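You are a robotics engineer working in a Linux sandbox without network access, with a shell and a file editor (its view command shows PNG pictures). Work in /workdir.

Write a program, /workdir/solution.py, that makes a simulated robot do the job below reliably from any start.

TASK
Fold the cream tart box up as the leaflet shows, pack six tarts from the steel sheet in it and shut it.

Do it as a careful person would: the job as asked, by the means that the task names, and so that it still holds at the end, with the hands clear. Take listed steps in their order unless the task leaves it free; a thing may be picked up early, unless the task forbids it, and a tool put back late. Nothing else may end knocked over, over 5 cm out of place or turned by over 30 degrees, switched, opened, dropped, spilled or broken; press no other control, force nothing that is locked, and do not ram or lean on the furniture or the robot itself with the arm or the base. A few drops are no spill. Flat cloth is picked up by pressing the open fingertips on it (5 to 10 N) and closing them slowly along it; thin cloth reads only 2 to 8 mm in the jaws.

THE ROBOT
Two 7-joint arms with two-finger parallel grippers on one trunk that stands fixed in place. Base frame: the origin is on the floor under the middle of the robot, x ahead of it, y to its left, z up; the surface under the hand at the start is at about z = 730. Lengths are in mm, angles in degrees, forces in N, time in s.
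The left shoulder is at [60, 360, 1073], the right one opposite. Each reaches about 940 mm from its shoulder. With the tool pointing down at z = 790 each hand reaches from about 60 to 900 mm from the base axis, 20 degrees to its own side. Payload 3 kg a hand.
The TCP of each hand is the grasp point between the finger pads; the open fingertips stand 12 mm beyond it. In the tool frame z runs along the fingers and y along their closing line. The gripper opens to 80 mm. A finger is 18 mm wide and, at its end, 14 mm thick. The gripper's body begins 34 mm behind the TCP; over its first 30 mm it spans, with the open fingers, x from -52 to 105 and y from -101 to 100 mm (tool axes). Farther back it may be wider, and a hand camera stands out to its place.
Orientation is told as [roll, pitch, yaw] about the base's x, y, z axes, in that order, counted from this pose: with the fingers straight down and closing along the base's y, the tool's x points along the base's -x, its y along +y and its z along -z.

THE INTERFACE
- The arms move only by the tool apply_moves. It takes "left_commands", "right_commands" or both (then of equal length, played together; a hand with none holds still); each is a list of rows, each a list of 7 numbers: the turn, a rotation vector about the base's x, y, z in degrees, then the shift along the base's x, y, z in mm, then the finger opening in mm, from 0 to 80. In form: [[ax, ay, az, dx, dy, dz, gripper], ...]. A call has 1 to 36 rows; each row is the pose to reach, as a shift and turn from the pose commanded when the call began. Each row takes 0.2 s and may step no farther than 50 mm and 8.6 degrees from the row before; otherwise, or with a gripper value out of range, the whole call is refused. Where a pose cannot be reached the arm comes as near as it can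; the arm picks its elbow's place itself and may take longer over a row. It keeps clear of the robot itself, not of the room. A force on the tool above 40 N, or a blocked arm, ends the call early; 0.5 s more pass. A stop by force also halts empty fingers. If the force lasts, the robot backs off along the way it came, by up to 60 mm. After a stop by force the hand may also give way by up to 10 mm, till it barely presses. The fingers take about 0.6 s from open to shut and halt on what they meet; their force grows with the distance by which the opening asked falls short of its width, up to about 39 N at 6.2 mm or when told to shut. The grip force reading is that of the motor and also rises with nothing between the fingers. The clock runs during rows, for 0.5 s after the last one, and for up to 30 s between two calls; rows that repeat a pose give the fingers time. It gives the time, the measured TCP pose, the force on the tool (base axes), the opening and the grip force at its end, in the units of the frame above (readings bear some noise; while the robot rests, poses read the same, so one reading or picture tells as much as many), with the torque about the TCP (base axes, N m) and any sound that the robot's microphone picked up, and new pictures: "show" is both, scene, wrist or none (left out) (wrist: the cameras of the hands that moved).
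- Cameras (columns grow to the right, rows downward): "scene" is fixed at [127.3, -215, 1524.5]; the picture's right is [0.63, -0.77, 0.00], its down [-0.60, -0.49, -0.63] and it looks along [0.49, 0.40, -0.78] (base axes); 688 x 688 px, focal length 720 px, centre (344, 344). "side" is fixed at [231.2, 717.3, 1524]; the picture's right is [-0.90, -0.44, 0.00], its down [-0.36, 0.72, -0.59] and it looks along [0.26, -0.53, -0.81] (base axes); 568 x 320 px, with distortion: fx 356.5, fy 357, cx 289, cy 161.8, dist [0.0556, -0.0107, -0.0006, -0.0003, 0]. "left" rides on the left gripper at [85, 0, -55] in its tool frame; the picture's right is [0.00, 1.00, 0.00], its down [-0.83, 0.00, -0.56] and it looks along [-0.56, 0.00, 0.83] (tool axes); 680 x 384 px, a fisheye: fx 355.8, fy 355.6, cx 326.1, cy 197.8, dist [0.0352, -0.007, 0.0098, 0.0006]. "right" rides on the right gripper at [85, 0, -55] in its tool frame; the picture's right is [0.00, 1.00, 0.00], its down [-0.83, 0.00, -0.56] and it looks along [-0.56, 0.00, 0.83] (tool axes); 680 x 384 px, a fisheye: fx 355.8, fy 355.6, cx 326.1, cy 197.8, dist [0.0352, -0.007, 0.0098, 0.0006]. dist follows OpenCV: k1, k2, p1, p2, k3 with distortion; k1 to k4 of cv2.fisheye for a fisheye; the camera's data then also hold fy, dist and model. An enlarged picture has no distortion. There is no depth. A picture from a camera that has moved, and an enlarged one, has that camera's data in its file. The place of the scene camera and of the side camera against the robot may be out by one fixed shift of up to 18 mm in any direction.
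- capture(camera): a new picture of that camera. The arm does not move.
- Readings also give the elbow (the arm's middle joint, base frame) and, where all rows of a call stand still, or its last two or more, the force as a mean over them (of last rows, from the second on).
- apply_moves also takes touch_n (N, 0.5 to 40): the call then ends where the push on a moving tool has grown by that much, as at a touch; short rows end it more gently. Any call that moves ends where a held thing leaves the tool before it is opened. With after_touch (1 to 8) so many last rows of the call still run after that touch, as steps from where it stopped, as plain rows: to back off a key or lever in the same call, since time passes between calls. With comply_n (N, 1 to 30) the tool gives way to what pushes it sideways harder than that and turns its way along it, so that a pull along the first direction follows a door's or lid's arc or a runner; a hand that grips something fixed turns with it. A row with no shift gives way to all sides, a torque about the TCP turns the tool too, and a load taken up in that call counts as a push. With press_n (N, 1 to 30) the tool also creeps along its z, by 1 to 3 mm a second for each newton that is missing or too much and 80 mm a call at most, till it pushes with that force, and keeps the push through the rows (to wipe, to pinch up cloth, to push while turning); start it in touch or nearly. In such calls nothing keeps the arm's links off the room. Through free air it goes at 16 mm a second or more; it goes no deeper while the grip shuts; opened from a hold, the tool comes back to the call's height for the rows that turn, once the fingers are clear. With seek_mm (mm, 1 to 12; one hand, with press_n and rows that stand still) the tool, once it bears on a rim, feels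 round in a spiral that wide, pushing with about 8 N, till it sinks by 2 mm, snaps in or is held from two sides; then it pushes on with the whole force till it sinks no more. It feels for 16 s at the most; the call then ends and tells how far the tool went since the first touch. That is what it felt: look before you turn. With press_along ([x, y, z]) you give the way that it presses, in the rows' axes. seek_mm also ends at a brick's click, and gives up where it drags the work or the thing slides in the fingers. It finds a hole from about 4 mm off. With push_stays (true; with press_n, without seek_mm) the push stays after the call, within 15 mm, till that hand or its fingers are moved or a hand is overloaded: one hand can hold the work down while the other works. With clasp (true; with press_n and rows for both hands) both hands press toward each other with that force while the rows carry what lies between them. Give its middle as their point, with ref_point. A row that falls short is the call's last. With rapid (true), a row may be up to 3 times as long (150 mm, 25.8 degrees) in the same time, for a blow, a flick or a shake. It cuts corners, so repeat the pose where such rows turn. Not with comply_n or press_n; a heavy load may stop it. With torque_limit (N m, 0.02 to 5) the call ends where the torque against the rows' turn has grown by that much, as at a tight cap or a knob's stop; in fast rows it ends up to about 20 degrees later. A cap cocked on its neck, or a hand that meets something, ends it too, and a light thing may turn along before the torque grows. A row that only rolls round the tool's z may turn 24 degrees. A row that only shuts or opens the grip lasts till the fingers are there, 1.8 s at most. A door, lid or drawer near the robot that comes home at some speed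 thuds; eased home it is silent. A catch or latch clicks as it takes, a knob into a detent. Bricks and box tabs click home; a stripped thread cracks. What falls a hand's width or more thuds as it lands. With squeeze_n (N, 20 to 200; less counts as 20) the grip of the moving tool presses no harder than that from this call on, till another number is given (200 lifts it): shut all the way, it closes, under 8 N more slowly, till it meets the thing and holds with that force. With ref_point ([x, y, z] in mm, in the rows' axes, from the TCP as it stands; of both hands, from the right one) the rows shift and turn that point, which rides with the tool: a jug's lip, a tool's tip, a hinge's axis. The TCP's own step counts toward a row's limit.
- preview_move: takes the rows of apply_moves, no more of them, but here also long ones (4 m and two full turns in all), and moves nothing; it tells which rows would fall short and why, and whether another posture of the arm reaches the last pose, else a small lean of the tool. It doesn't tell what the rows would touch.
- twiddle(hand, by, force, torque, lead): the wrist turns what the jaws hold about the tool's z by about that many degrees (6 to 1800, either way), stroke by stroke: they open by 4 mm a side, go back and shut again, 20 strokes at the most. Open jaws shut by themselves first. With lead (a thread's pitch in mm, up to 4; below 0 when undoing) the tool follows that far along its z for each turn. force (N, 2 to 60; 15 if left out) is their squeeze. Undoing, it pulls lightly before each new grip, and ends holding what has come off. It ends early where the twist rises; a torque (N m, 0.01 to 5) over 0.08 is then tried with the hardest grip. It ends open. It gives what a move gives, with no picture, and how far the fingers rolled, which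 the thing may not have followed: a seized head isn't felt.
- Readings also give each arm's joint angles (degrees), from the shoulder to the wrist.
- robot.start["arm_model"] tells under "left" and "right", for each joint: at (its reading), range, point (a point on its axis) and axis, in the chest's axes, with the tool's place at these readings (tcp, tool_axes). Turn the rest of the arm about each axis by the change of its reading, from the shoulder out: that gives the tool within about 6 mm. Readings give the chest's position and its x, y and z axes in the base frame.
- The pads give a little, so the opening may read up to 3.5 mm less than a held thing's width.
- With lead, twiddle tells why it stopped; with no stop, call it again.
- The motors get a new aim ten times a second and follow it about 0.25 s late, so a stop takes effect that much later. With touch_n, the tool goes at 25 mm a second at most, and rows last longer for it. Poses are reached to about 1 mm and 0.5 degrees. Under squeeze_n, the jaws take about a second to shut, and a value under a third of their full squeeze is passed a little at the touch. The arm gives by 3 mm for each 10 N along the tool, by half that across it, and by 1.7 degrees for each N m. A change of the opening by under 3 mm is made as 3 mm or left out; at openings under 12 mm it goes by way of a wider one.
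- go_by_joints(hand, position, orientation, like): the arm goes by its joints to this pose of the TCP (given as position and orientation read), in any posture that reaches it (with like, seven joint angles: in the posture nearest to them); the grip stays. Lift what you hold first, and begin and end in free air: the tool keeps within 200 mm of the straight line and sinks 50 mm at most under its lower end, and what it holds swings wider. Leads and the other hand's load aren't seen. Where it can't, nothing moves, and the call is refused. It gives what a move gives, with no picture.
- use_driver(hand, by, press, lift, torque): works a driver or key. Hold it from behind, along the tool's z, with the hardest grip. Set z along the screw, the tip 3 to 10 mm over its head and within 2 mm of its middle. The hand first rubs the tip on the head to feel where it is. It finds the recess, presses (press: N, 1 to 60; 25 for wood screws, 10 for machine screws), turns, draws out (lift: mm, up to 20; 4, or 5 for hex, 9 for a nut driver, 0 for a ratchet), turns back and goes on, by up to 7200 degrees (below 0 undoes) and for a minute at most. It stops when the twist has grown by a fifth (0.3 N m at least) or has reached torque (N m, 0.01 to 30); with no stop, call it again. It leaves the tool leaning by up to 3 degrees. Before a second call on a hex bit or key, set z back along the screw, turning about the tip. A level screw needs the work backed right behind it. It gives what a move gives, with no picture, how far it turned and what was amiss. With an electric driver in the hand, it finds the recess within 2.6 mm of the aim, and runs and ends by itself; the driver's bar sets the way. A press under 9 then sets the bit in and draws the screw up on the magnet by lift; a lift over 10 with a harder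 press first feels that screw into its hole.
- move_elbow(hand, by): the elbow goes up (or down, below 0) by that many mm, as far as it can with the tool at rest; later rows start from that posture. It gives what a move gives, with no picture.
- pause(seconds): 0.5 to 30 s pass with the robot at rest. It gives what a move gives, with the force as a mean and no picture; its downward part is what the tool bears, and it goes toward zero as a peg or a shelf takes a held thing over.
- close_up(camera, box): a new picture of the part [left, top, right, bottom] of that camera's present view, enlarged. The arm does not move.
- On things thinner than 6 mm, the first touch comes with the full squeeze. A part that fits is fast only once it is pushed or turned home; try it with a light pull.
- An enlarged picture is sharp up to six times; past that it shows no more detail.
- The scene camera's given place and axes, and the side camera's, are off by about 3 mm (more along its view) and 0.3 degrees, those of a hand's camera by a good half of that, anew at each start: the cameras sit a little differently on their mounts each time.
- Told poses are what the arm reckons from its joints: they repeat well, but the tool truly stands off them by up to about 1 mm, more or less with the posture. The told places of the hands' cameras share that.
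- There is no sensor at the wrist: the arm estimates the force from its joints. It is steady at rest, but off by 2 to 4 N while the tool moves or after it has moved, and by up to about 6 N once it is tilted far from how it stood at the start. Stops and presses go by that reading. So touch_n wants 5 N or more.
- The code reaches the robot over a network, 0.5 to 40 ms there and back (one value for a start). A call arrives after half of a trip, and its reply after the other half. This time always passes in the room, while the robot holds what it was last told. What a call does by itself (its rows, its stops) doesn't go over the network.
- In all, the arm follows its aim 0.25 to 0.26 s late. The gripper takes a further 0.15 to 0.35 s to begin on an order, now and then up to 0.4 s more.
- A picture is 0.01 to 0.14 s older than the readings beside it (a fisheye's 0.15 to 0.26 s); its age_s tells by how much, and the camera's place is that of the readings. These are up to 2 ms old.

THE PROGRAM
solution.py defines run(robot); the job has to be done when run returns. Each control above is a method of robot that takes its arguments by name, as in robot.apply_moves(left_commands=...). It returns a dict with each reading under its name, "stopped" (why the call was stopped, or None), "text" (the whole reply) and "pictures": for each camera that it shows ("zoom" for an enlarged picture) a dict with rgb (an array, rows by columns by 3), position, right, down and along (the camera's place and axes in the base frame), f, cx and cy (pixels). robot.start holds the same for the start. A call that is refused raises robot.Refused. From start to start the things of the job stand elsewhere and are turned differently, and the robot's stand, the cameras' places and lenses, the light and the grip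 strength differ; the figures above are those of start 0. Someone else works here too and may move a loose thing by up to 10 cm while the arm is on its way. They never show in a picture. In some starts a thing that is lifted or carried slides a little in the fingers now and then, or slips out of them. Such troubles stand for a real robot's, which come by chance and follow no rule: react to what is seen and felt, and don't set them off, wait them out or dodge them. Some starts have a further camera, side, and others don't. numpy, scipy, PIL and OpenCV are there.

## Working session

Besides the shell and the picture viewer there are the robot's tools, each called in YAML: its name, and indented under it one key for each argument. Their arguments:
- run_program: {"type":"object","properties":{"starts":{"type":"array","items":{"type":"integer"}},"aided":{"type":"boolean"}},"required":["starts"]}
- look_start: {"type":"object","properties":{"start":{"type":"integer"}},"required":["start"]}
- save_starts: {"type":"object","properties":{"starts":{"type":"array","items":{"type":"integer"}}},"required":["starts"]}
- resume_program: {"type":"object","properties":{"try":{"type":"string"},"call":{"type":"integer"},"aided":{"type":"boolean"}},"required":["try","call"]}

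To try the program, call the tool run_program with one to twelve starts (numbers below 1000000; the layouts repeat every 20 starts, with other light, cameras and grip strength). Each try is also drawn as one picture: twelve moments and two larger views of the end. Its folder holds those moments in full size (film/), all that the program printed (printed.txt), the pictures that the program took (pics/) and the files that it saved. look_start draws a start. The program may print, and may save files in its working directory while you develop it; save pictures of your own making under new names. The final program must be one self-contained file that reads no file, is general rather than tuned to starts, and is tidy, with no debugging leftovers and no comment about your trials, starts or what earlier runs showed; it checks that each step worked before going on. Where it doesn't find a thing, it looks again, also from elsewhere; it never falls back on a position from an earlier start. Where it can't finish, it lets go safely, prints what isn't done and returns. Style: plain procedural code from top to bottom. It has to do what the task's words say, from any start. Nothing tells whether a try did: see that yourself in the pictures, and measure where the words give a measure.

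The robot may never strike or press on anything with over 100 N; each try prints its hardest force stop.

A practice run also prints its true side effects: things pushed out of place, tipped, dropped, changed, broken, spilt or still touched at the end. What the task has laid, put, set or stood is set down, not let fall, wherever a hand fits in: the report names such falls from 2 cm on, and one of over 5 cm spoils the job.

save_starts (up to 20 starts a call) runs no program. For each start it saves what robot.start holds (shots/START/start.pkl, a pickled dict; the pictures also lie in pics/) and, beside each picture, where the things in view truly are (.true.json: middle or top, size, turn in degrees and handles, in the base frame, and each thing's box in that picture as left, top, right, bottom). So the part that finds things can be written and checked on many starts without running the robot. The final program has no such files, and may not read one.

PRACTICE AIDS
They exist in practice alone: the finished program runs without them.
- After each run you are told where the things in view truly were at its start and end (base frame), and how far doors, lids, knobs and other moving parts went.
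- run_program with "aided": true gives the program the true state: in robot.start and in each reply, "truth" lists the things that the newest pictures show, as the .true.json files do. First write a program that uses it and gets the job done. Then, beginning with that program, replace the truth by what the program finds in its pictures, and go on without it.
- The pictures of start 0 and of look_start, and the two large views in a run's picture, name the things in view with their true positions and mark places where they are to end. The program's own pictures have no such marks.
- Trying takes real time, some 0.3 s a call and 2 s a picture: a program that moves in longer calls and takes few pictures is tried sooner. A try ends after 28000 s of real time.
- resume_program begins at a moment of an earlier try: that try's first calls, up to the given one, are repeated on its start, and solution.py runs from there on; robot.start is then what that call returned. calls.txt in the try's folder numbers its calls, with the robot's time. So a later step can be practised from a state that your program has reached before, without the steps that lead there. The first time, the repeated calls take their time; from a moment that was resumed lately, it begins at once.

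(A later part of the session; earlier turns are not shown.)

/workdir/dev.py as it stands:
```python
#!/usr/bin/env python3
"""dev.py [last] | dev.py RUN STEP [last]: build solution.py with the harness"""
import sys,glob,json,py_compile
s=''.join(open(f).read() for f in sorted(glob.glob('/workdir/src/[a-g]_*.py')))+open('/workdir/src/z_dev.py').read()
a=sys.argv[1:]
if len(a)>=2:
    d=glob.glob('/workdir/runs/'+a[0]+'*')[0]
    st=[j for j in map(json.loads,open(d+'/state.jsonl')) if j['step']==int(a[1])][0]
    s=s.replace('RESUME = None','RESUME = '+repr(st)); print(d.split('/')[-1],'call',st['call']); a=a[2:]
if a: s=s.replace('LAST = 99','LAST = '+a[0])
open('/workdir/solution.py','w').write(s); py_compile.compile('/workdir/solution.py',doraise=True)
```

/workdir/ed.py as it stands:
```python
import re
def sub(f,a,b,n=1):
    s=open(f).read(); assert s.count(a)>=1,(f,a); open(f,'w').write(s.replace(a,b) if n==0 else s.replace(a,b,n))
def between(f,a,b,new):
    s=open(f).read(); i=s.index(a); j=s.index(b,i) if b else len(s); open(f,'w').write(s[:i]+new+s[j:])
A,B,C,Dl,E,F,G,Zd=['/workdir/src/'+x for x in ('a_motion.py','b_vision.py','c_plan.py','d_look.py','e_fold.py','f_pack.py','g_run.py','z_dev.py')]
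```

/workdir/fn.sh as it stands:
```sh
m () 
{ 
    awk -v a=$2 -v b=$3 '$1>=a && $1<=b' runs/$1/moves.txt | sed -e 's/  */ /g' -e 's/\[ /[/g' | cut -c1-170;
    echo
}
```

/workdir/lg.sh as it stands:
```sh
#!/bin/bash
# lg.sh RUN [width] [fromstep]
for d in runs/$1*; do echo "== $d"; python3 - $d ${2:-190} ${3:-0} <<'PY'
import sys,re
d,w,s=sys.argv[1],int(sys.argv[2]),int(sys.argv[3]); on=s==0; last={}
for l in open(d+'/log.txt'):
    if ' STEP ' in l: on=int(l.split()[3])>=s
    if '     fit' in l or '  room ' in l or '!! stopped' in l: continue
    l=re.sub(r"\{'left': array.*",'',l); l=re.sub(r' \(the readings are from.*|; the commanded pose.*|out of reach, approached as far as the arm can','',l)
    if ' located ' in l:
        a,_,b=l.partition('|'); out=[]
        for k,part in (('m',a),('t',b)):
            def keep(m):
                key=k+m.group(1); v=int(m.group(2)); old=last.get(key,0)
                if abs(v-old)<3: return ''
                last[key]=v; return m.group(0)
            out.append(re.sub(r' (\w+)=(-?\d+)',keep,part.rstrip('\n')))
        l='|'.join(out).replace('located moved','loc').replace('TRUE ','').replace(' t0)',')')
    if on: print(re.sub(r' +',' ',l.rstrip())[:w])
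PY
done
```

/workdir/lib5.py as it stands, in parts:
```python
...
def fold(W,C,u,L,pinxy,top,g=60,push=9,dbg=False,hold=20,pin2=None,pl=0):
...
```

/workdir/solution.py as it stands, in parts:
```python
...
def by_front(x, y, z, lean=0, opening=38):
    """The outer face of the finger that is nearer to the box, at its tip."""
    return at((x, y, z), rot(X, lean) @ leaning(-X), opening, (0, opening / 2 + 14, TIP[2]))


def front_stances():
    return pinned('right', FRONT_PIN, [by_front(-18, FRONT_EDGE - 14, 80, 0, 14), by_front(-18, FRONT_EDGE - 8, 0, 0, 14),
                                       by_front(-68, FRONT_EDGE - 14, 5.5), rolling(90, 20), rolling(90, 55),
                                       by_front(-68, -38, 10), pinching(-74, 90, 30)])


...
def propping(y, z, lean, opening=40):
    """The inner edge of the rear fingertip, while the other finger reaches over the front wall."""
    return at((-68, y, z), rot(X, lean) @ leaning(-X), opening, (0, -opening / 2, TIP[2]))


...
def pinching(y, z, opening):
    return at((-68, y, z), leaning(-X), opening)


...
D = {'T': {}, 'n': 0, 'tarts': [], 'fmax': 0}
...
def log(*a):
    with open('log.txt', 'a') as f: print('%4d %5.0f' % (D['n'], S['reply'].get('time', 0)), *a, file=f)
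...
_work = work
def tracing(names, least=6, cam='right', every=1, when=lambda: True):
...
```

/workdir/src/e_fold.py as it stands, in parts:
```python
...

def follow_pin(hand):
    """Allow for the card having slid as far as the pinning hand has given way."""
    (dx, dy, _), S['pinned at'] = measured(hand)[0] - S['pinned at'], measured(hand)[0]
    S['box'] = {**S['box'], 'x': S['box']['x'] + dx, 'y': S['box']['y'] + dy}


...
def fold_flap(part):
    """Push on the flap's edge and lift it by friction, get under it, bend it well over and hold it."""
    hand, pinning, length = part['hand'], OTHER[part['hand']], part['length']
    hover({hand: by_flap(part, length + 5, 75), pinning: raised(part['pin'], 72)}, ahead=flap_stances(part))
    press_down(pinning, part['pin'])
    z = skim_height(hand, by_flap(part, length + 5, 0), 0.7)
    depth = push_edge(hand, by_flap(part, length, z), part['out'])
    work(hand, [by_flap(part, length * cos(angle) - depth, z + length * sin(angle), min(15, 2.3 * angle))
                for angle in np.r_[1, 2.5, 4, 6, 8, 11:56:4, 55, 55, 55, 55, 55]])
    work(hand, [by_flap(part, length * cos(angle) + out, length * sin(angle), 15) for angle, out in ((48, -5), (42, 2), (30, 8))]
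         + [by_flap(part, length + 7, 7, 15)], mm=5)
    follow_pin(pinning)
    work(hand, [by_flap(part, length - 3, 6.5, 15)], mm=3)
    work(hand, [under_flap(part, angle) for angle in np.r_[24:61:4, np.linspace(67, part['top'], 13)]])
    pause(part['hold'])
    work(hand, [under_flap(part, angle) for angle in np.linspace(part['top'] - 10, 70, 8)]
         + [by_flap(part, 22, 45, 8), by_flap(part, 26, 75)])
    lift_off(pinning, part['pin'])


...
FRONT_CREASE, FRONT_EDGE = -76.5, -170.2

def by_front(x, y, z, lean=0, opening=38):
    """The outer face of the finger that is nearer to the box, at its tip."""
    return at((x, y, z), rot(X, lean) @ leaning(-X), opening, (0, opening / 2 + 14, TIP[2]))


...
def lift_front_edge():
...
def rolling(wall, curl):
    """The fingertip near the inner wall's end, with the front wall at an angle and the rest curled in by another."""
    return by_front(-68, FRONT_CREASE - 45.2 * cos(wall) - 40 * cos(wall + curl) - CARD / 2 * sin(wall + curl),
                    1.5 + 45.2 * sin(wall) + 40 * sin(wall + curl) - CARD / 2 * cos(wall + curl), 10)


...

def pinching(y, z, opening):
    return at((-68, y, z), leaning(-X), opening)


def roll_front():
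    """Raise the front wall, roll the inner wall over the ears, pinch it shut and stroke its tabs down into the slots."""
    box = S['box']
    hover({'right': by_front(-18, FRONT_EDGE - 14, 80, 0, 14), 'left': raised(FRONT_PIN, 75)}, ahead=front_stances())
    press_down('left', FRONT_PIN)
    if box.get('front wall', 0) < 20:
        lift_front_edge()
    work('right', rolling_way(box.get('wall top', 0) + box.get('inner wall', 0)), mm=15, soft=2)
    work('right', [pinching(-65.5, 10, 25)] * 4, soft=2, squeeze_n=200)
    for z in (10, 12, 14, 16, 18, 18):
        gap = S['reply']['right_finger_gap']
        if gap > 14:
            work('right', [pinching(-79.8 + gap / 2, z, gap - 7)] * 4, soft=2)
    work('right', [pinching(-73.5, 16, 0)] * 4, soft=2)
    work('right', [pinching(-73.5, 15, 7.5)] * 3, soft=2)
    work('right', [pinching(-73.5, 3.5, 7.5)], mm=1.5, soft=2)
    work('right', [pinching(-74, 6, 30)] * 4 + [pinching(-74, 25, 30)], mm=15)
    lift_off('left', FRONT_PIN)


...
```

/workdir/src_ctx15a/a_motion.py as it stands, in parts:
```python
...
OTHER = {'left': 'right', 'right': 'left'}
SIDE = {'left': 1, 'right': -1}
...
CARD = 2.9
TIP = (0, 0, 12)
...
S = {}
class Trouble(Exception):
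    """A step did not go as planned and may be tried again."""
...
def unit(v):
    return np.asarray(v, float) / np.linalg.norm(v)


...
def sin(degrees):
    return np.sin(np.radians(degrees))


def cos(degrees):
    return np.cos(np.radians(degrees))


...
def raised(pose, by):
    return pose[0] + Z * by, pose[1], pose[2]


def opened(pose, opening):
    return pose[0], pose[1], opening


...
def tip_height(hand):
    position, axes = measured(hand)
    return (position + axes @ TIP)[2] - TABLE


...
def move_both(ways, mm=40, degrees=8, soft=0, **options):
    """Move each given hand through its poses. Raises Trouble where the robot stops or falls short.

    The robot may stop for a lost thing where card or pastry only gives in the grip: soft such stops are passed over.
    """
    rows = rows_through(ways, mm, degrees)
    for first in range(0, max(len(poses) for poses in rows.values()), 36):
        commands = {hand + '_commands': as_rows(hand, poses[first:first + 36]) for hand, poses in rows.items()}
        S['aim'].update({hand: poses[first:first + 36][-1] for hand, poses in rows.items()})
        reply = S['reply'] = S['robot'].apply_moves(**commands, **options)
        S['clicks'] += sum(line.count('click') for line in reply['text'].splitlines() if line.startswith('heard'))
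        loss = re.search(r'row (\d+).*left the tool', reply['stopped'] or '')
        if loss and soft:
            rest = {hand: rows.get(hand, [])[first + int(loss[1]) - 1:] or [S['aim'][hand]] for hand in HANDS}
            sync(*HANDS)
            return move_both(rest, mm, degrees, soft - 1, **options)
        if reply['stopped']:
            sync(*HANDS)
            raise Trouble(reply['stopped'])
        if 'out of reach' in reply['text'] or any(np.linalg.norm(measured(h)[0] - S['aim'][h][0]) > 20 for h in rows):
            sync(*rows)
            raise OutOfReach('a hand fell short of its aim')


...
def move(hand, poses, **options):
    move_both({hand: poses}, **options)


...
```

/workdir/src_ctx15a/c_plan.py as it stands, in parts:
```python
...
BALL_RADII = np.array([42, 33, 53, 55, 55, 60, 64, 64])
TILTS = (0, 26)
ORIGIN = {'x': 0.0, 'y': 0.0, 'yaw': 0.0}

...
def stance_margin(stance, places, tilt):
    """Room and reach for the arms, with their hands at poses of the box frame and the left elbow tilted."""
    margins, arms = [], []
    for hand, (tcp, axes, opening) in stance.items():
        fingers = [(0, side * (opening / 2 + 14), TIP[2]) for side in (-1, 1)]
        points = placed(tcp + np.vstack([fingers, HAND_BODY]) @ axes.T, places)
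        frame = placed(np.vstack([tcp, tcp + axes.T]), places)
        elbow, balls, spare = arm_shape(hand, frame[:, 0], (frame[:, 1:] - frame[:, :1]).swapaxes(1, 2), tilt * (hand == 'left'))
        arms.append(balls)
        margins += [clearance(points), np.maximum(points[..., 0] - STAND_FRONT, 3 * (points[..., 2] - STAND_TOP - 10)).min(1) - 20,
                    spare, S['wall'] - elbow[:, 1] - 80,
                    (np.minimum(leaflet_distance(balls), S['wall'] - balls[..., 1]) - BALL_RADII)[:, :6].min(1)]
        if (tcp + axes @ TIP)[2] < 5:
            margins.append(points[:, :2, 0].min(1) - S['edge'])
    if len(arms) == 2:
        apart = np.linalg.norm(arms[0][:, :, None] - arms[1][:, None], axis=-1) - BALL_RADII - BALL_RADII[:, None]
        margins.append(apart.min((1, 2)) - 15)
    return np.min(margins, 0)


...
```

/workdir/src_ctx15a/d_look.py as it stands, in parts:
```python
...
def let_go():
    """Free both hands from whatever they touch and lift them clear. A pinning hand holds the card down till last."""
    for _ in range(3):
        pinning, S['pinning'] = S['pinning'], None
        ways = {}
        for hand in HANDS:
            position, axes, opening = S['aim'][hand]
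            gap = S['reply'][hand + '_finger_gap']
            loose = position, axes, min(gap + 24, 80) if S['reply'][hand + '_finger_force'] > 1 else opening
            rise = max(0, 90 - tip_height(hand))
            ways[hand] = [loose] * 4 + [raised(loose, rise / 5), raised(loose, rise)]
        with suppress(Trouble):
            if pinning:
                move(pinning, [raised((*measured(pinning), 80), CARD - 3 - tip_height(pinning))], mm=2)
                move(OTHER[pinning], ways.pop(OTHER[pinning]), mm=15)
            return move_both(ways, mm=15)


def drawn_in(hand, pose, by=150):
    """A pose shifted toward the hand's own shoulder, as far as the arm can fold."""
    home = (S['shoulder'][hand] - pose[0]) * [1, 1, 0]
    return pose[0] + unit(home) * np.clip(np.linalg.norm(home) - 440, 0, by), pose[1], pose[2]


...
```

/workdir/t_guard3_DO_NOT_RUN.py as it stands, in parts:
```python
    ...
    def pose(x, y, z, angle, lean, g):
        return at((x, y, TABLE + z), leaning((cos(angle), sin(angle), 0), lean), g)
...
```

View /workdir/runs/110_start43/pics/130_scene.png

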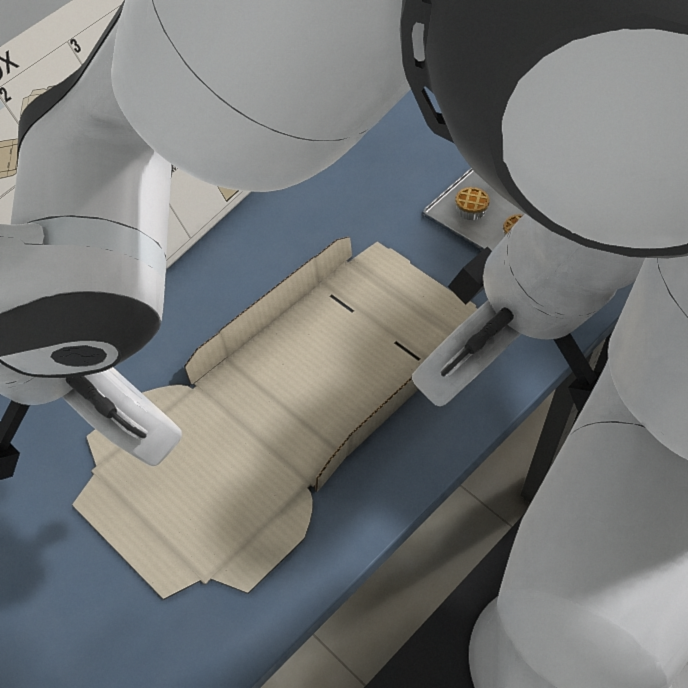

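```bash
cd /workdir && cat t6.py; cat > /tmp/e.py <<'EOF'
from ed import *
sub(Dl,'''    """A pose shifted toward the hand's own shoulder, as far as the arm can fold."""
    home = (S['shoulder'][hand] - pose[0]) * [1, 1, 0]
    return pose[0] + unit(home) * np.clip(np.linalg.norm(home) - 440, 0, by), pose[1], pose[2]
''','''    """A pose shifted toward the hand's own shoulder, as far as the arm can fold, but not close to the trunk."""
    home = (S['shoulder'][hand] - pose[0]) * [1, 1, 0]
    x, y, z = pose[0] + unit(home) * np.clip(np.linalg.norm(home) - 440, 0, by)
    return np.array([max(x, min(pose[0][0], 380)), y, z]), pose[1], pose[2]
''')
sub(C,'''        if (tcp + axes @ TIP)[2] < 5:
''','''        for offset, radius in SHOULDER_BALLS:
            centre = S['shoulder'][OTHER[hand]] + np.multiply(offset, (1, SIDE[hand], 1))
            margins.append((np.linalg.norm(balls - centre, axis=-1) - BALL_RADII).min(1) - radius)
        if (tcp + axes @ TIP)[2] < 5:
''')
sub(C,'TILTS = (0, 26)\n','SHOULDER_BALLS = (((0, 0, 0), 100), ((15, 85, 0), 80))\nTILTS = (0, 26)\n')
sub(A,'''            raise Trouble(reply['stopped'])
''','''            raise (OutOfReach if 'blocked' in reply['stopped'] else Trouble)(reply['stopped'])
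''')
sub(E,'''def follow_pin(hand):''','''def ease_pin(hand):
    """Take about 10 N off the pinning hand."""
    move(hand, [raised(S['aim'][hand], 3)], mm=2)


def follow_pin(hand):''')
sub(E,'''    follow_pin(pinning)
''','''    follow_pin(pinning)
    ease_pin(pinning)
''')
sub(E,'''    if box.get('front wall', 0) < 20:
        lift_front_edge()
''','''    if box.get('front wall', 0) < 20:
        lift_front_edge()
    ease_pin('left')
''')
EOF
PYTHONPATH=. python3 /tmp/e.py; cp t6.out t6.old; export OMP_NUM_THREADS=1; time python3 t6.py > t6.out; cat t6.out | cut -c1-220
```

```text
from off import *
import pickle, multiprocessing as mp
L=pickle.load(open('L20.pkl','rb'))
def job(s):
    reset(); S.update(L[s]); S['shunned']=[]; out=['%d (%.0f %.0f %.0f)'%(s,*box_place())]; t=time.time(); tm=0
    J=[]
    for st in steps()[1:]:
        f=st[0].__name__
        if f=='do_flap': J.append((st[1]['name'],flap_stances(st[1]),st[3],st[4],{st[1]['name']:st[2]+12}))
        if f=='do_ear': J.append((st[1]['name'],ear_stances(st[1]),st[2],FOLD_YAWS,{st[1]['name']:82}))
        if f=='do_front': J.append(('front',front_stances(),[],FOLD_YAWS,LOCKED_FRONT))
        if f=='do_back': J.append(('back',back_stances(),st[1],LID_YAWS,{'back wall':35}))
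        if f=='do_tarts': J.append(('pack',pack_stances(),shut_stances(),LID_YAWS,{}))
        if f=='do_lid': J.append(('shut',shut_stances(),[],LID_YAWS,{}))
    for name,st,later,yaws,upd in J:
        if name=='shut': S['sheet top']=10
        nm=''.join(w[0] for w in name.split()) if ' ' in name else name; t=time.time()
        room=step_margin(st,yaws,[box_place()])[0]; txt=''
        if room<5:
            goal,best=best_place(st,later,yaws)
            if room<best-5:
                line=np.linspace(box_place(),goal,6); up=[h for h in HANDS if S['box'].get(h+' side',0)>36]
                if up: h=max(up,key=lambda h:stance_margin({h:on_side(h)},line,0).min()); g={h:on_side(h)}
                else: g=max(SLIDE_GRIPS,key=lambda g:min(work_margin([g],line).min(),15))
                path=plan_path(goal,[g]); pm=work_margin([g],path)
                S['box']={**S['box'],**dict(zip(PLACE,goal))}; txt='>(%.0f %.0f %.0f)'%tuple(goal)+('' if pm.min()>3 else ' path %.0f/%.0f'%(pm[0],pm.min()))
        tm=max(tm,time.time()-t)
        m=tilted_margins(st,[box_place()])[:,0]
        if txt or m.max()<10 or m.argmax(): out.append('%s%s %.0f%s'%(nm,txt,m.max(),'t'*m.argmax()))
        S['box']={**S['box'],**upd}
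    return ' | '.join(out)+'  %.0fs'%tm
with mp.Pool(2) as pool: print('\n'.join(pool.map(job,[int(a) for a in sys.argv[1:]] or list(L))))
40 (539 283 -22) | ls>(469 278 4) 20 | rs>(514 356 76) 20 | rbe>(478 281 30) 17 | lfe>(442 263 -2) 17 | lw>(643 329 90) 15 | tuck>(538 185 15) 20  2s
41 (489 307 43) | ls>(468 308 42) path -0/-0 20 | rs 11t | rfe>(468 317 39) 20 | lfe>(357 269 7) 20 | lw>(558 299 81) 20 | tuck>(489 218 15) 20  1s
42 (467 256 -10) | ls>(395 272 13) 20 | rs>(443 272 25) 11t | rbe>(470 266 23) 16 | rfe>(473 275 20) 20 | lfe>(359 314 11) 16 | lw>(464 233 24) 20 | rw>(533 293 66) 20 | tuck>(437 245 15) 20  2s
43 (471 221 -12) | ls>(398 269 13) 20 | rs>(443 269 25) 11t | rbe>(443 263 6) 14 | rfe 6 | front>(440 287 4) 20 | lw>(527 212 24) 20 | pack>(512 197 15) 20  2s
44 (412 183 8) | ls>(375 281 15) 20 | rs>(462 185 10) 8t | rfe>(444 296 -1) 8 | lw>(453 242 26) 20 | rw>(513 197 17) 20 | pack>(498 197 15) 20  1s
45 (412 173 -2) | ls>(410 407 28) 19 | rs>(422 347 32) 7t | rbe>(428 248 -3) 13 | lbe>(380 272 17) 20 | rfe>(401 299 23) 20 | lfe>(380 272 9) 20 | lw>(458 233 23) 18 | rw>(512 407 82) path 21/-3 18 | tuck>(431 248 15) 20
46 (494 250 2) | ls>(480 239 7) 20 | rs>(483 221 57) 20 | rbe>(453 257 6) 14 | rfe 8 | lfe 8 | front 8 | lw>(570 161 20) 20 | pack 10  2s
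47 (440 117 17) | ls>(462 203 14) 20 | rs 11t | rfe 6 | lfe 8 | lw>(519 191 19) 20  3s
48 (452 267 6) | ls>(386 266 17) path 32/3 20 | rs>(449 266 27) 11t | rbe>(422 245 -4) 14 | lbe 11t | rfe>(422 290 5) 8 | lw>(506 197 20) 20 | rw 8 | pack>(473 221 15) 20  1s
49 (487 224 27) | ls>(461 230 36) path 3/3 20 | rs 11t | rbe>(440 260 4) 14 | lbe 11t | rfe>(458 266 18) 20 | lfe>(398 284 7) 20 | lw>(521 209 23) 20 | pack 5  2s
50 (468 238 32) | ls>(428 230 32) 20 | rs 11t | rbe>(440 260 4) 14 | lbe 8t | rfe 3 | front 5 | lw>(521 200 21) 20 | pack>(446 245 15) 20  1s
51 (600 180 7) | ls>(537 221 31) 20 | rs 11t | rfe 8 | lfe>(465 221 5) 20 | lw>(570 161 20) 20 | pack 10  2s
52 (513 264 -26) | ls>(438 242 14) 20 | rs>(492 302 68) 20 | rbe>(456 221 12) 15 | rfe>(465 263 18) 20 | lfe>(396 296 7) 18 | lw>(531 221 27) 20 | tuck>(510 200 15) 20  2s
53 (539 153 35) | ls>(461 203 14) 20 | rs 11t | rfe 6 | lfe 9 | lw 5 | rw>(506 182 14) 20  3s
54 (546 259 -30) | ls>(544 263 0) 20 | rs>(538 251 62) 20 | rbe>(463 251 5) 13 | rfe 8 | lfe 8 | lw>(670 233 79) 20 | tuck>(478 212 4) 20  2s
55 (402 232 -4) | ls>(377 281 15) 20 | rs>(434 281 29) 11t | rbe>(440 257 4) 14 | lbe 11t | rfe 4 | lfe 5 | lw>(464 233 24) 20 | rw>(527 383 71) 20 | tuck>(458 236 15) 20  2s
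56 (481 104 11) | ls>(489 179 14) 20 | rs>(492 146 48) 20 | rbe>(465 182 18) 16 | rfe>(492 209 21) 20 | lfe>(471 197 9) 20 | lw>(570 161 20) 20 | pack 10  3s
57 (511 64 25) | rs>(470 176 18) 11t | rfe 5 | lfe 5 | lw 6 | rw>(509 176 16) 20  2s
58 (543 277 12) | ls>(477 281 33) path 3/3 20 | rs>(495 281 76) 20 | rbe>(456 239 9) 14 | rfe 8 | lfe 7 | lw>(597 383 88) 20 | tuck>(468 227 12) 20  2s
59 (542 247 26) | ls 8 | rs>(525 212 57) 20 | rbe>(462 206 14) 14 | rfe 6 | lfe 6 | front 9 | lw 7 | rw>(666 173 79) 20 | tuck>(465 158 2) 20  2s
real	1m16.791s
user	2m13.640s
sys	0m3.956s
```

```bash
cd /workdir && cat > /tmp/e.py <<'EOF'
from ed import *
sub(E,'''by_front(-68, -38, 10), pinching(-74, 90, 30)])''','''propping(-79, 34, 30), by_front(-68, -38, 10), pinching(-74, 90, 30)])''')
EOF
PYTHONPATH=. python3 /tmp/e.py; cat > cut.sh <<'EOF'
#!/bin/bash
# cut.sh RUN K : front step with the first roll cut short at row K
./dev.py $1 7 7; cat >> solution.py <<EOT

_rw = rolling_way
CUT = [$2]
def rolling_way(curl):
    way = _rw(curl); log('  way for curl %.0f' % curl)
    if CUT:
        _work('right', way[:CUT.pop(0)], mm=15, soft=2); raise Trouble('cut')
    D['tr'] = True
    return way
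tracing(['front wall','wall top','inner wall'], least=20, every=3, when=lambda: D.pop('tr', False))
EOT
EOF
chmod +x cut.sh; ./cut.sh 106_start47 31
```

```text
106_start47 call 189
```

resume_program:
  try: "106_start47"
  call: 189
  aided: true

```text
start 47: the program ran to its end; ended at 558 s after 118 calls; force stops 1, the hardest at 40 N; side effects: none; picture: runs/111_start47/film.png
truly, at the start (base frame, mm): cream tart box middle [440.0, 117.0, 731.0], turned 17.0 degrees; tart middle [381.0, -206.0, 744.0], turned 127.0 degrees; cream tart box inside top [439.0, 118.0, 733.0], turned 17.0 degrees; tart middle [508.0, -104.0, 744.0], turned -158.0 degrees; tart middle [366.0, -134.0, 744.0], turned 102.0 degrees; tart middle [452.0, -192.0, 744.0], turned 177.0 degrees; tart middle [437.0, -119.0, 744.0], turned 152.0 degrees; tart middle [524.0, -177.0, 744.0], turned -133.0 degrees; cream tart box right side middle [549.0, 150.0, 731.0], turned to 0.0 degrees (shut 90.0, open 0.0); steel sheet middle [445.0, -155.0, 734.0], turned -78.0 degrees; cream tart box right back ear middle [521.0, 244.0, 731.0], turned to 0.0 degrees (shut 90.0, open 0.0); basket middle [505.0, -425.0, 748.0], turned -90.0 degrees; cream tart box right front ear middle [578.0, 52.0, 731.0], turned to -0.0 degrees (shut 90.0, open 0.0); cream tart box back wall middle [411.0, 212.0, 731.0], turned to -0.0 degrees (shut 90.0, open 0.0); cream tart box right lid wing middle [483.0, 335.0, 731.0], turned to 0.0 degrees (shut 90.0, open 0.0); cream tart box front wall middle [468.0, 22.0, 731.0], turned to -0.0 degrees (shut 90.0, open 0.0)
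truly, at the end (base frame, mm): cream tart box middle [463.0, 271.0, 732.0], turned -2.0 degrees; tart middle [381.0, -206.0, 744.0], turned 127.0 degrees; cream tart box inside top [463.0, 272.0, 733.0], turned -2.0 degrees; tart middle [508.0, -104.0, 744.0], turned -158.0 degrees; tart middle [366.0, -134.0, 744.0], turned 102.0 degrees; tart middle [452.0, -192.0, 744.0], turned 177.0 degrees; tart middle [437.0, -119.0, 744.0], turned 152.0 degrees; tart middle [524.0, -177.0, 744.0], turned -133.0 degrees; cream tart box wall top middle [460.0, 197.0, 777.0], turned to 85.5 degrees (shut 90.0, open 0.0); cream tart box inner wall middle [461.0, 201.0, 755.0], turned to 93.6 degrees (shut 90.0, open 0.0); cream tart box front wall middle [460.0, 194.0, 754.0], turned to 89.4 degrees (shut 90.0, open 0.0); cream tart box right front ear middle [524.0, 195.0, 755.0], turned to 89.6 degrees (shut 90.0, open 0.0); cream tart box left front ear middle [397.0, 200.0, 755.0], turned to 89.6 degrees (shut 90.0, open 0.0); cream tart box right side middle [555.0, 267.0, 754.0], turned to 89.0 degrees (shut 90.0, open 0.0); cream tart box lid middle [471.0, 464.0, 731.0], turned to 0.0 degrees (shut 90.0, open 0.0); cream tart box left side middle [371.0, 274.0, 754.0], turned to 89.0 degrees (shut 90.0, open 0.0)
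truly, parts that move: cream tart box right side turns from 90 (shut) to 0 (open) degrees: 0 at the start, 0 to 140.9 on the way, 89 at the end; cream tart box right back ear turns from 90 (shut) to 0 (open) degrees: 0 at the start, -13.6 to 146.4 on the way, 86.5 at the end; cream tart box right front ear turns from 90 (shut) to 0 (open) degrees: -0 at the start, -13.6 to 149.7 on the way, 89.6 at the end; cream tart box back wall turns from 90 (shut) to 0 (open) degrees: -0 at the start, -0.4 to 5.5 on the way, -0 at the end; cream tart box right lid wing turns from 90 (shut) to 0 (open) degrees: 0 at the start, 0 to 0.3 on the way, 0.3 at the end; cream tart box front wall turns from 90 (shut) to 0 (open) degrees: -0 at the start, -0 to 93 on the way, 89.4 at the end; cream tart box inner wall turns from 90 (shut) to 0 (open) degrees: 0 at the start, -1 to 108 on the way, 93.6 at the end; cream tart box lid flap turns from 90 (shut) to 0 (open) degrees: 0 at the start, 0 to 0.1 on the way, 0.1 at the end
Trouble: cut
Trouble: stopped in row 3 (right hand): the force on the tool passed its limit at 40 N (the readings are from after the stop); the commanded pose is now the measured one
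The box is folded, packed and shut.
```

```bash
cd /workdir && ./lg.sh 111 150 7
```

```text
== runs/111_start47
 189 412 STEP 7 do_front
 202 429 pushed 9 [ -3. -18. 3.]
 205 436 way for curl 0
 206 443 PRINT Trouble: cut
 216 458 loc 73.5 (461.1 266.1 -1.6) ls=80 rs=77 rbe=82 lbe=82 rfe=82 lfe=82 fw=53 wt=18 iw=-3 | (462 266 -2) rfe=83 rs=78 lfe=88 fw=50 wt=21 lbe=87 r
 225 472 way for curl 16
 227 475 tr r [ -68.8 -217.4 5.5] F [ 1. -3. 1.] fw=50 wt=16 iw=-1
 229 476 tr r [ -68.4 -185.1 32.9] F [-1. -1. -2.] fw=37 wt=16 iw=-1
 231 477 tr r [ -68.4 -172.6 51.3] F [ 0. -1. -2.] fw=40 wt=16 iw=-1
 233 478 tr r [ -69.2 -156.1 65.7] F [-0. -2. -1.] fw=50 wt=19 iw=-0
 235 479 tr r [ -68.1 -136.4 75.6] F [ 2. -3. -2.] fw=62 wt=21 iw=1
 237 480 tr r [ -68.3 -114.8 79.7] F [ 1. -2. -0.] fw=75 wt=24 iw=2
 239 482 tr r [-68.3 -95.2 78. ] F [ 1. -3. 0.] fw=87 wt=27 iw=3
 241 483 tr r [-68.1 -82.9 70.8] F [-3. -5. 1.] fw=92 wt=35 iw=7
 243 484 tr r [-67.8 -72.4 59.2] F [ 1. -4. 4.] fw=93 wt=51 iw=12
 245 485 tr r [-68. -69.8 50. ] F [-2. -3. 12.] fw=93 wt=63 iw=15
 246 486 PRINT Trouble: stopped in row 3 (right hand): the force on the tool passed its limit at 40 N
 254 499 loc 5.0 (462.0 270.2 -2.2) ls=84 rs=85 wt=30 iw=13 | (463 270 -2) rs=85 wt=38 ls=84 iw=7
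 263 510 way for curl 43
 265 512 tr r [ -67.3 -196. 63.5] F [ 3. -1. -1.] fw=52 wt=38 iw=7
 267 514 tr r [ -67.5 -117.7 45.6] F [-0. -2. 2.] fw=61 wt=52 iw=9
 269 515 tr r [ -67.7 -103. 45.2] F [-1. -5. 1.] fw=74 wt=55 iw=10
 271 516 tr r [-67.9 -87.9 44.5] F [-2. -4. -1.] fw=89 wt=50 iw=10
 273 517 tr r [-67.6 -72.8 45.1] F [ 1. -5. 0.] fw=91 wt=61 iw=12
 275 518 tr r [-68. -60.8 45.3] F [-1. -2. 1.] fw=91 wt=64 iw=17
 277 520 tr r [-67.6 -59.7 44.9] F [-1. -6. 3.] fw=91 wt=68 iw=22
 279 521 tr r [-67.3 -59.9 35.1] F [ 1. -2. 7.] fw=91 wt=73 iw=40
 281 523 tr r [-67.3 -62.3 22.7] F [ 2. -1. 5.] fw=89 wt=96 iw=40
 283 525 tr r [-67.8 -63.3 12.2] F [-2. -1. 4.] fw=88 wt=97 iw=56
 290 534 !! ['heard: click, click']
 297 547 loc 1.3 (462.2 271.3 -2.4) ls=89 rs=89 fw=89 wt=84 iw=95 | (463 271 -2) rfe=90 rs=89 fw=89 wt=80 ls=89 iw=99
 307 558 loc 0.5 (462.6 271.2 -2.3) | (463 271 -2) wt=86 iw=94
 307 558 STEP 8 do_flap left wing
 307 558 PRINT The box is folded, packed and shut.
```

```bash
cd /workdir && . fn.sh; m 111_start47 196 214; head -3 runs/111_start47/log.txt | cut -c1-200; grep ' fit' runs/111_start47/log.txt | head -12 | cut -c1-120
```

```text
196 420.8 press_down L* [25.1 97.2 5.6] F [-4.9 -0.5 19.3] g80.1/0.0 tl 1 ey 335 | R [-19.1 -205.5 80.5] F [0.5 -2. -0.1] g14.0/0.0 tl -2 ey -214 | 
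197 421.7 press_down L* [25.1 97.2 5.5] F [-6. -0.9 25.8] g80.1/0.0 tl 1 ey 335 | R [-19.2 -205.5 80.6] F [0.5 -2. -0.1] g14.0/0.1 tl -2 ey -214 | 
198 423.4 skim_height L [25.1 97.2 5.5] F [-6.6 -0.5 26.6] g80.1/0.1 tl 1 ey 335 | R* [-17.6 -195.3 2.2] F [0. -1.7 -0.8] g14.0/0.0 tl -2 ey -180 | 
199 425.3 skim_height L [25.1 97.2 5.5] F [-5.7 -0.6 25.4] g80.1/0.1 tl 1 ey 335 | R* [-17.8 -194.9 0.3] F [-0.3 -1.1 4. ] g14.0/0.1 tl -2 ey -179 | 
200 426.4 skim_height L [25.2 97.2 5.5] F [-6. -0.6 25.8] g80.1/0.0 tl 1 ey 335 | R* [-17.6 -195.1 0.7] F [-1. -1.8 -0.7] g14.0/0.0 tl -2 ey -179 | 
201 428.1 push_edge L [25.8 98.8 5.5] F [-3.7 3.6 24. ] g80.1/0.0 tl 1 ey 335 | R* [-17.4 -190. 0.6] F [-1.7 -15.6 1.6] g12.2/0.0 tl -2 ey -176 | 
202 428.9 push_edge L [26.3 99.8 5.7] F [-2.9 5. 24.1] g80.1/0.1 tl 1 ey 335 | R* [-17.3 -188.9 0.9] F [-2.6 -17.6 3. ] g11.9/0.0 tl -2 ey -176 | 
203 432.4 lift_front_edge L [26.4 100.3 5.7] F [-2.7 5.7 24. ] g80.1/0.1 tl 1 ey 336 | R* [-16.9 -168.3 47.5] F [-1.4 -5.9 -0.8] g13.3/0.1 tl 4 ey -214 | 
204 434.7 lift_front_edge L [26.4 100.2 5.7] F [-2.7 5.6 23.9] g80.1/0.0 tl 1 ey 335 | R* [-17.9 -197.7 3.8] F [-1.1 1.8 1.8] g13.6/0.1 tl 5 ey -215 | 
205 435.6 ease_pin L* [26.5 100.1 5.8] F [-1.9 5.3 18.7] g80.1/0.0 tl 1 ey 336 | R [-17.8 -197.6 3.8] F [-3.6 0.6 4.2] g13.6/0.2 tl 5 ey -215 | 
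206 443.3 rolling_way L [26.7 99.7 5.8] F [-1.9 4.5 18.3] g80.1/0.1 tl 1 ey 335 | R* [-67. -73.9 64.4] F [0.3 -1.2 5.9] g38.1/0.7 tl 4 ey -183 | 
207 444.2 let_go L* [26.6 99.6 5.8] F [-5. -0.8 16.3] g80.1/0.1 tl 1 ey 335 | R [-67.1 -74. 64.4] F [0.4 -1.1 6. ] g38.1/0.5 tl 4 ey -183 | 
208 446.1 let_go L [26.7 99.7 5.8] F [-5. -0.2 16.3] g80.1/0.0 tl 1 ey 335 | R* [-67.6 -75.6 87.3] F [2.3 -3.7 -2.8] g37.8/0.0 tl 3 ey -193 | 
209 448.8 let_go L* [25.2 97.5 84.6] F [-0.9 -0.7 -0.5] g80.1/0.1 tl -0 ey 343 | R [-67.6 -75.3 87.2] F [1.5 -2. -3.2] g38.1/0.1 tl 3 ey -193 | 
210 450.9 lift_to L [25.2 97.5 84.3] F [-0.7 -0.7 -0.1] g80.1/0.0 tl -0 ey 343 | R* [-110.7 -190.7 86.9] F [-0.6 0.1 -0.1] g38.1/0.0 tl 3 ey -249 | 
211 455.0 go L* [9.1 199.5 280.4] F [-1.1 -0.7 -1.4] g80.1/0.1 tl 2 ey 359 | R* [-36.3 -65.4 279.9] F [0.1 -2.4 -0.8] g80.1/0.0 tl 4 ey -240 | 
214 458.1 go L* [9.2 199.6 280.3] F [-1.5 -0.7 -1.1] g80.1/0.1 tl 2 ey 360 | R* [-36.4 -66.8 279.5] F [0.7 -1. -0.6] g80.1/0.1 tl 4 ey -239 | 

 189   412 STEP 7 do_front 
 189   412   room [20. 11.] 20
 193   418      fit (457.3 210.0 9.7)  n 387 spread 0.11 contra 0.00
 193   418      fit (457.3 210.0 9.7)  n 387 spread 0.11 contra 0.00
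 193   418      fit hover 0.5
 213   455      fit (454.0 195.6 7.1)  n 31 spread 2.37 contra 0.87
 213   455      fit (454.0 177.4 7.0)  n 48 spread 0.94 contra 0.80
 216   458      fit (455.1 193.9 7.4)  n 29 spread 2.22 contra 0.87
 216   458      fit (461.1 266.1 -1.6)  n 376 spread 0.28 contra 0.00
 216   458      fit (455.1 193.9 7.4)  n 29 spread 2.22 contra 0.87
 216   458      fit (452.6 196.1 6.6)  n 63 spread 2.51 contra 0.78
 216   458      fit (452.3 196.6 6.5)  n 59 spread 2.71 contra 0.77
 216   458      fit (452.5 197.4 6.5)  n 61 spread 2.59 contra 0.77
 216   458      fit (452.7 198.2 6.8)  n 49 spread 1.73 contra 0.81
 216   458      fit (452.8 198.8 6.7)  n 38 spread 2.11 contra 0.84
```

```bash
cd /workdir && cat > /tmp/e.py <<'EOF'
from ed import *
between(E,'def rolling_way(curl):','def pinching(','''def rolling_way(curl):
    """Poses that raise the front wall and turn the inner wall down, from as far as it is curled already.

    An inner wall that is well curled is too slack to take the front wall along: the rear finger then props that wall up.
    """
    down = [propping(-79, z, np.interp(z, [10, 37], [0, 10]), opening)
            for z, opening in ((37, 40), (33, 40), (29, 36), (25, 36), (22, 32), (19, 32), (16, 28), (13, 28), (10, 28))]
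    if curl > 35:
        return ([propping(-215, 60, 10)] * 3 + [propping(-150, 36, 30)] + [propping(y, 34, 30) for y in np.linspace(-140, -79.5, 13)]
                + [propping(-79, np.interp(lean, [10, 30], [37, 34]), lean) for lean in (26, 22, 18, 14)] + down)
    outside = by_front(-68, FRONT_EDGE - 14, 5.5)
    if curl < 15:
        up = [by_front(-68, FRONT_CREASE - 96.5 * cos(a) - CARD / 2 * sin(a) + 1.5, max(5.5, 96.5 * sin(a) - 9.5),
                       np.interp(a, [10, 30], [0, 10])) for a in np.r_[6:51:4, 55:91:5]]
    else:
        up = [rolling(a, curl) for a in np.linspace(10, 90, 17)]
    return ([opened(outside, 14), outside, outside] + up + [rolling(90, a) for a in np.arange(7.5, 68, 7.5) if a > curl]
            + [propping(-88, 46, 16), propping(-85, 41, 16), propping(-81, 38, 13)] + down)


''')
sub(E,'def by_front(x, y, z, lean=0, opening=38):','def by_front(x, y, z, lean=0, opening=40):')
sub(E,'propping(-79, 34, 30), by_front(-68, -38, 10), pinching','propping(-79, 34, 30), propping(-79, 10, 0), pinching')
sub(Dl,"rise = max(0, 90 - tip_height(hand))","rise = max(0, (110 if hand == 'right' and 0 < S['box'].get('front wall', 1) < 80 else 90) - tip_height(hand))") if 0 else None
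EOF
PYTHONPATH=. python3 /tmp/e.py; grep -n "let_go" src/[a-g]*.py
```

```text
src/d_look.py:9:def let_go():
src/d_look.py:56:            let_go()
src/e_fold.py:32:    let_go()
src/g_run.py:20:        let_go()
src/g_run.py:125:        let_go()
```

```bash
cd /workdir && cat > /tmp/e.py <<'EOF'
from ed import *
sub(Dl,"rise = max(0, 90 - tip_height(hand))","rise = max(0, (110 if pinning == OTHER[hand] else 90) - tip_height(hand))")
EOF
PYTHONPATH=. python3 /tmp/e.py; ./cut.sh 106_start47 30
```

```text
106_start47 call 189
```

resume_program:
  try: "106_start47"
  call: 189
  aided: true

```text
start 47: the program ran to its end; ended at 887 s after 395 calls; force stops 1, the hardest at 42 N; side effects: none; picture: runs/112_start47/film.png
truly, at the start (base frame, mm): cream tart box middle [440.0, 117.0, 731.0], turned 17.0 degrees; tart middle [381.0, -206.0, 744.0], turned 127.0 degrees; cream tart box inside top [439.0, 118.0, 733.0], turned 17.0 degrees; tart middle [508.0, -104.0, 744.0], turned -158.0 degrees; tart middle [366.0, -134.0, 744.0], turned 102.0 degrees; tart middle [452.0, -192.0, 744.0], turned 177.0 degrees; tart middle [437.0, -119.0, 744.0], turned 152.0 degrees; tart middle [524.0, -177.0, 744.0], turned -133.0 degrees; cream tart box right side middle [549.0, 150.0, 731.0], turned to 0.0 degrees (shut 90.0, open 0.0); steel sheet middle [445.0, -155.0, 734.0], turned -78.0 degrees; cream tart box right back ear middle [521.0, 244.0, 731.0], turned to 0.0 degrees (shut 90.0, open 0.0); basket middle [505.0, -425.0, 748.0], turned -90.0 degrees; cream tart box right front ear middle [578.0, 52.0, 731.0], turned to -0.0 degrees (shut 90.0, open 0.0); cream tart box back wall middle [411.0, 212.0, 731.0], turned to -0.0 degrees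 (shut 90.0, open 0.0); cream tart box right lid wing middle [483.0, 335.0, 731.0], turned to 0.0 degrees (shut 90.0, open 0.0); cream tart box front wall middle [468.0, 22.0, 731.0], turned to -0.0 degrees (shut 90.0, open 0.0)
truly, at the end (base frame, mm): cream tart box middle [443.0, 82.0, 732.0], turned 2.0 degrees; tart middle [381.0, -206.0, 744.0], turned 127.0 degrees; cream tart box inside top [443.0, 83.0, 733.0], turned 2.0 degrees; tart middle [508.0, -104.0, 744.0], turned -158.0 degrees; tart middle [366.0, -134.0, 744.0], turned 102.0 degrees; tart middle [452.0, -192.0, 744.0], turned 177.0 degrees; tart middle [437.0, -119.0, 744.0], turned 152.0 degrees; tart middle [524.0, -177.0, 744.0], turned -133.0 degrees; cream tart box right back ear middle [509.0, 159.0, 756.0], turned to 85.7 degrees (shut 90.0, open 0.0); cream tart box left back ear middle [372.0, 155.0, 756.0], turned to 85.1 degrees (shut 90.0, open 0.0); cream tart box right side middle [537.0, 85.0, 754.0], turned to 84.4 degrees (shut 90.0, open 0.0); cream tart box back wall middle [440.0, 181.0, 732.0], turned to -0.0 degrees (shut 90.0, open 0.0); cream tart box inner wall middle [446.0, -2.0, 782.0], turned to 71.7 degrees (shut 90.0, open 0.0); cream tart box lid flap middle [434.0, 364.0, 732.0], turned to 0.5 degrees (shut 90.0, open 0.0); cream tart box left side middle [350.0, 79.0, 754.0], turned to 84.8 degrees (shut 90.0, open 0.0); cream tart box lid middle [437.0, 275.0, 732.0], turned to 0.0 degrees (shut 90.0, open 0.0)
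truly, parts that move: cream tart box right side turns from 90 (shut) to 0 (open) degrees: 0 at the start, 0 to 84.4 on the way, 84.4 at the end; cream tart box right back ear turns from 90 (shut) to 0 (open) degrees: 0 at the start, 0 to 86.8 on the way, 85.7 at the end; cream tart box right front ear turns from 90 (shut) to 0 (open) degrees: -0 at the start, -0 to 88.4 on the way, 88 at the end; cream tart box back wall turns from 90 (shut) to 0 (open) degrees: -0 at the start, -0.2 to 9.3 on the way, -0 at the end; cream tart box right lid wing turns from 90 (shut) to 0 (open) degrees: 0 at the start, 0 to 0.5 on the way, 0.5 at the end; cream tart box front wall turns from 90 (shut) to 0 (open) degrees: -0 at the start, -0 to 92.7 on the way, 78.9 at the end; cream tart box left front ear turns from 90 (shut) to 0 (open) degrees: 83.4 at the start, 83.4 to 107.6 on the way, 88.4 at the end; cream tart box left side turns from 90 (shut) to 0 (open) degrees: 84.8 at the start, 79.5 to 89.9 on the way, 84.8 at the end
Trouble: cut
Trouble: stopped in row 3 (right hand): the force on the tool passed its limit at 42 N (the readings are from after the stop); the commanded pose is now the measured one
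Not done: the front wall is not locked
```

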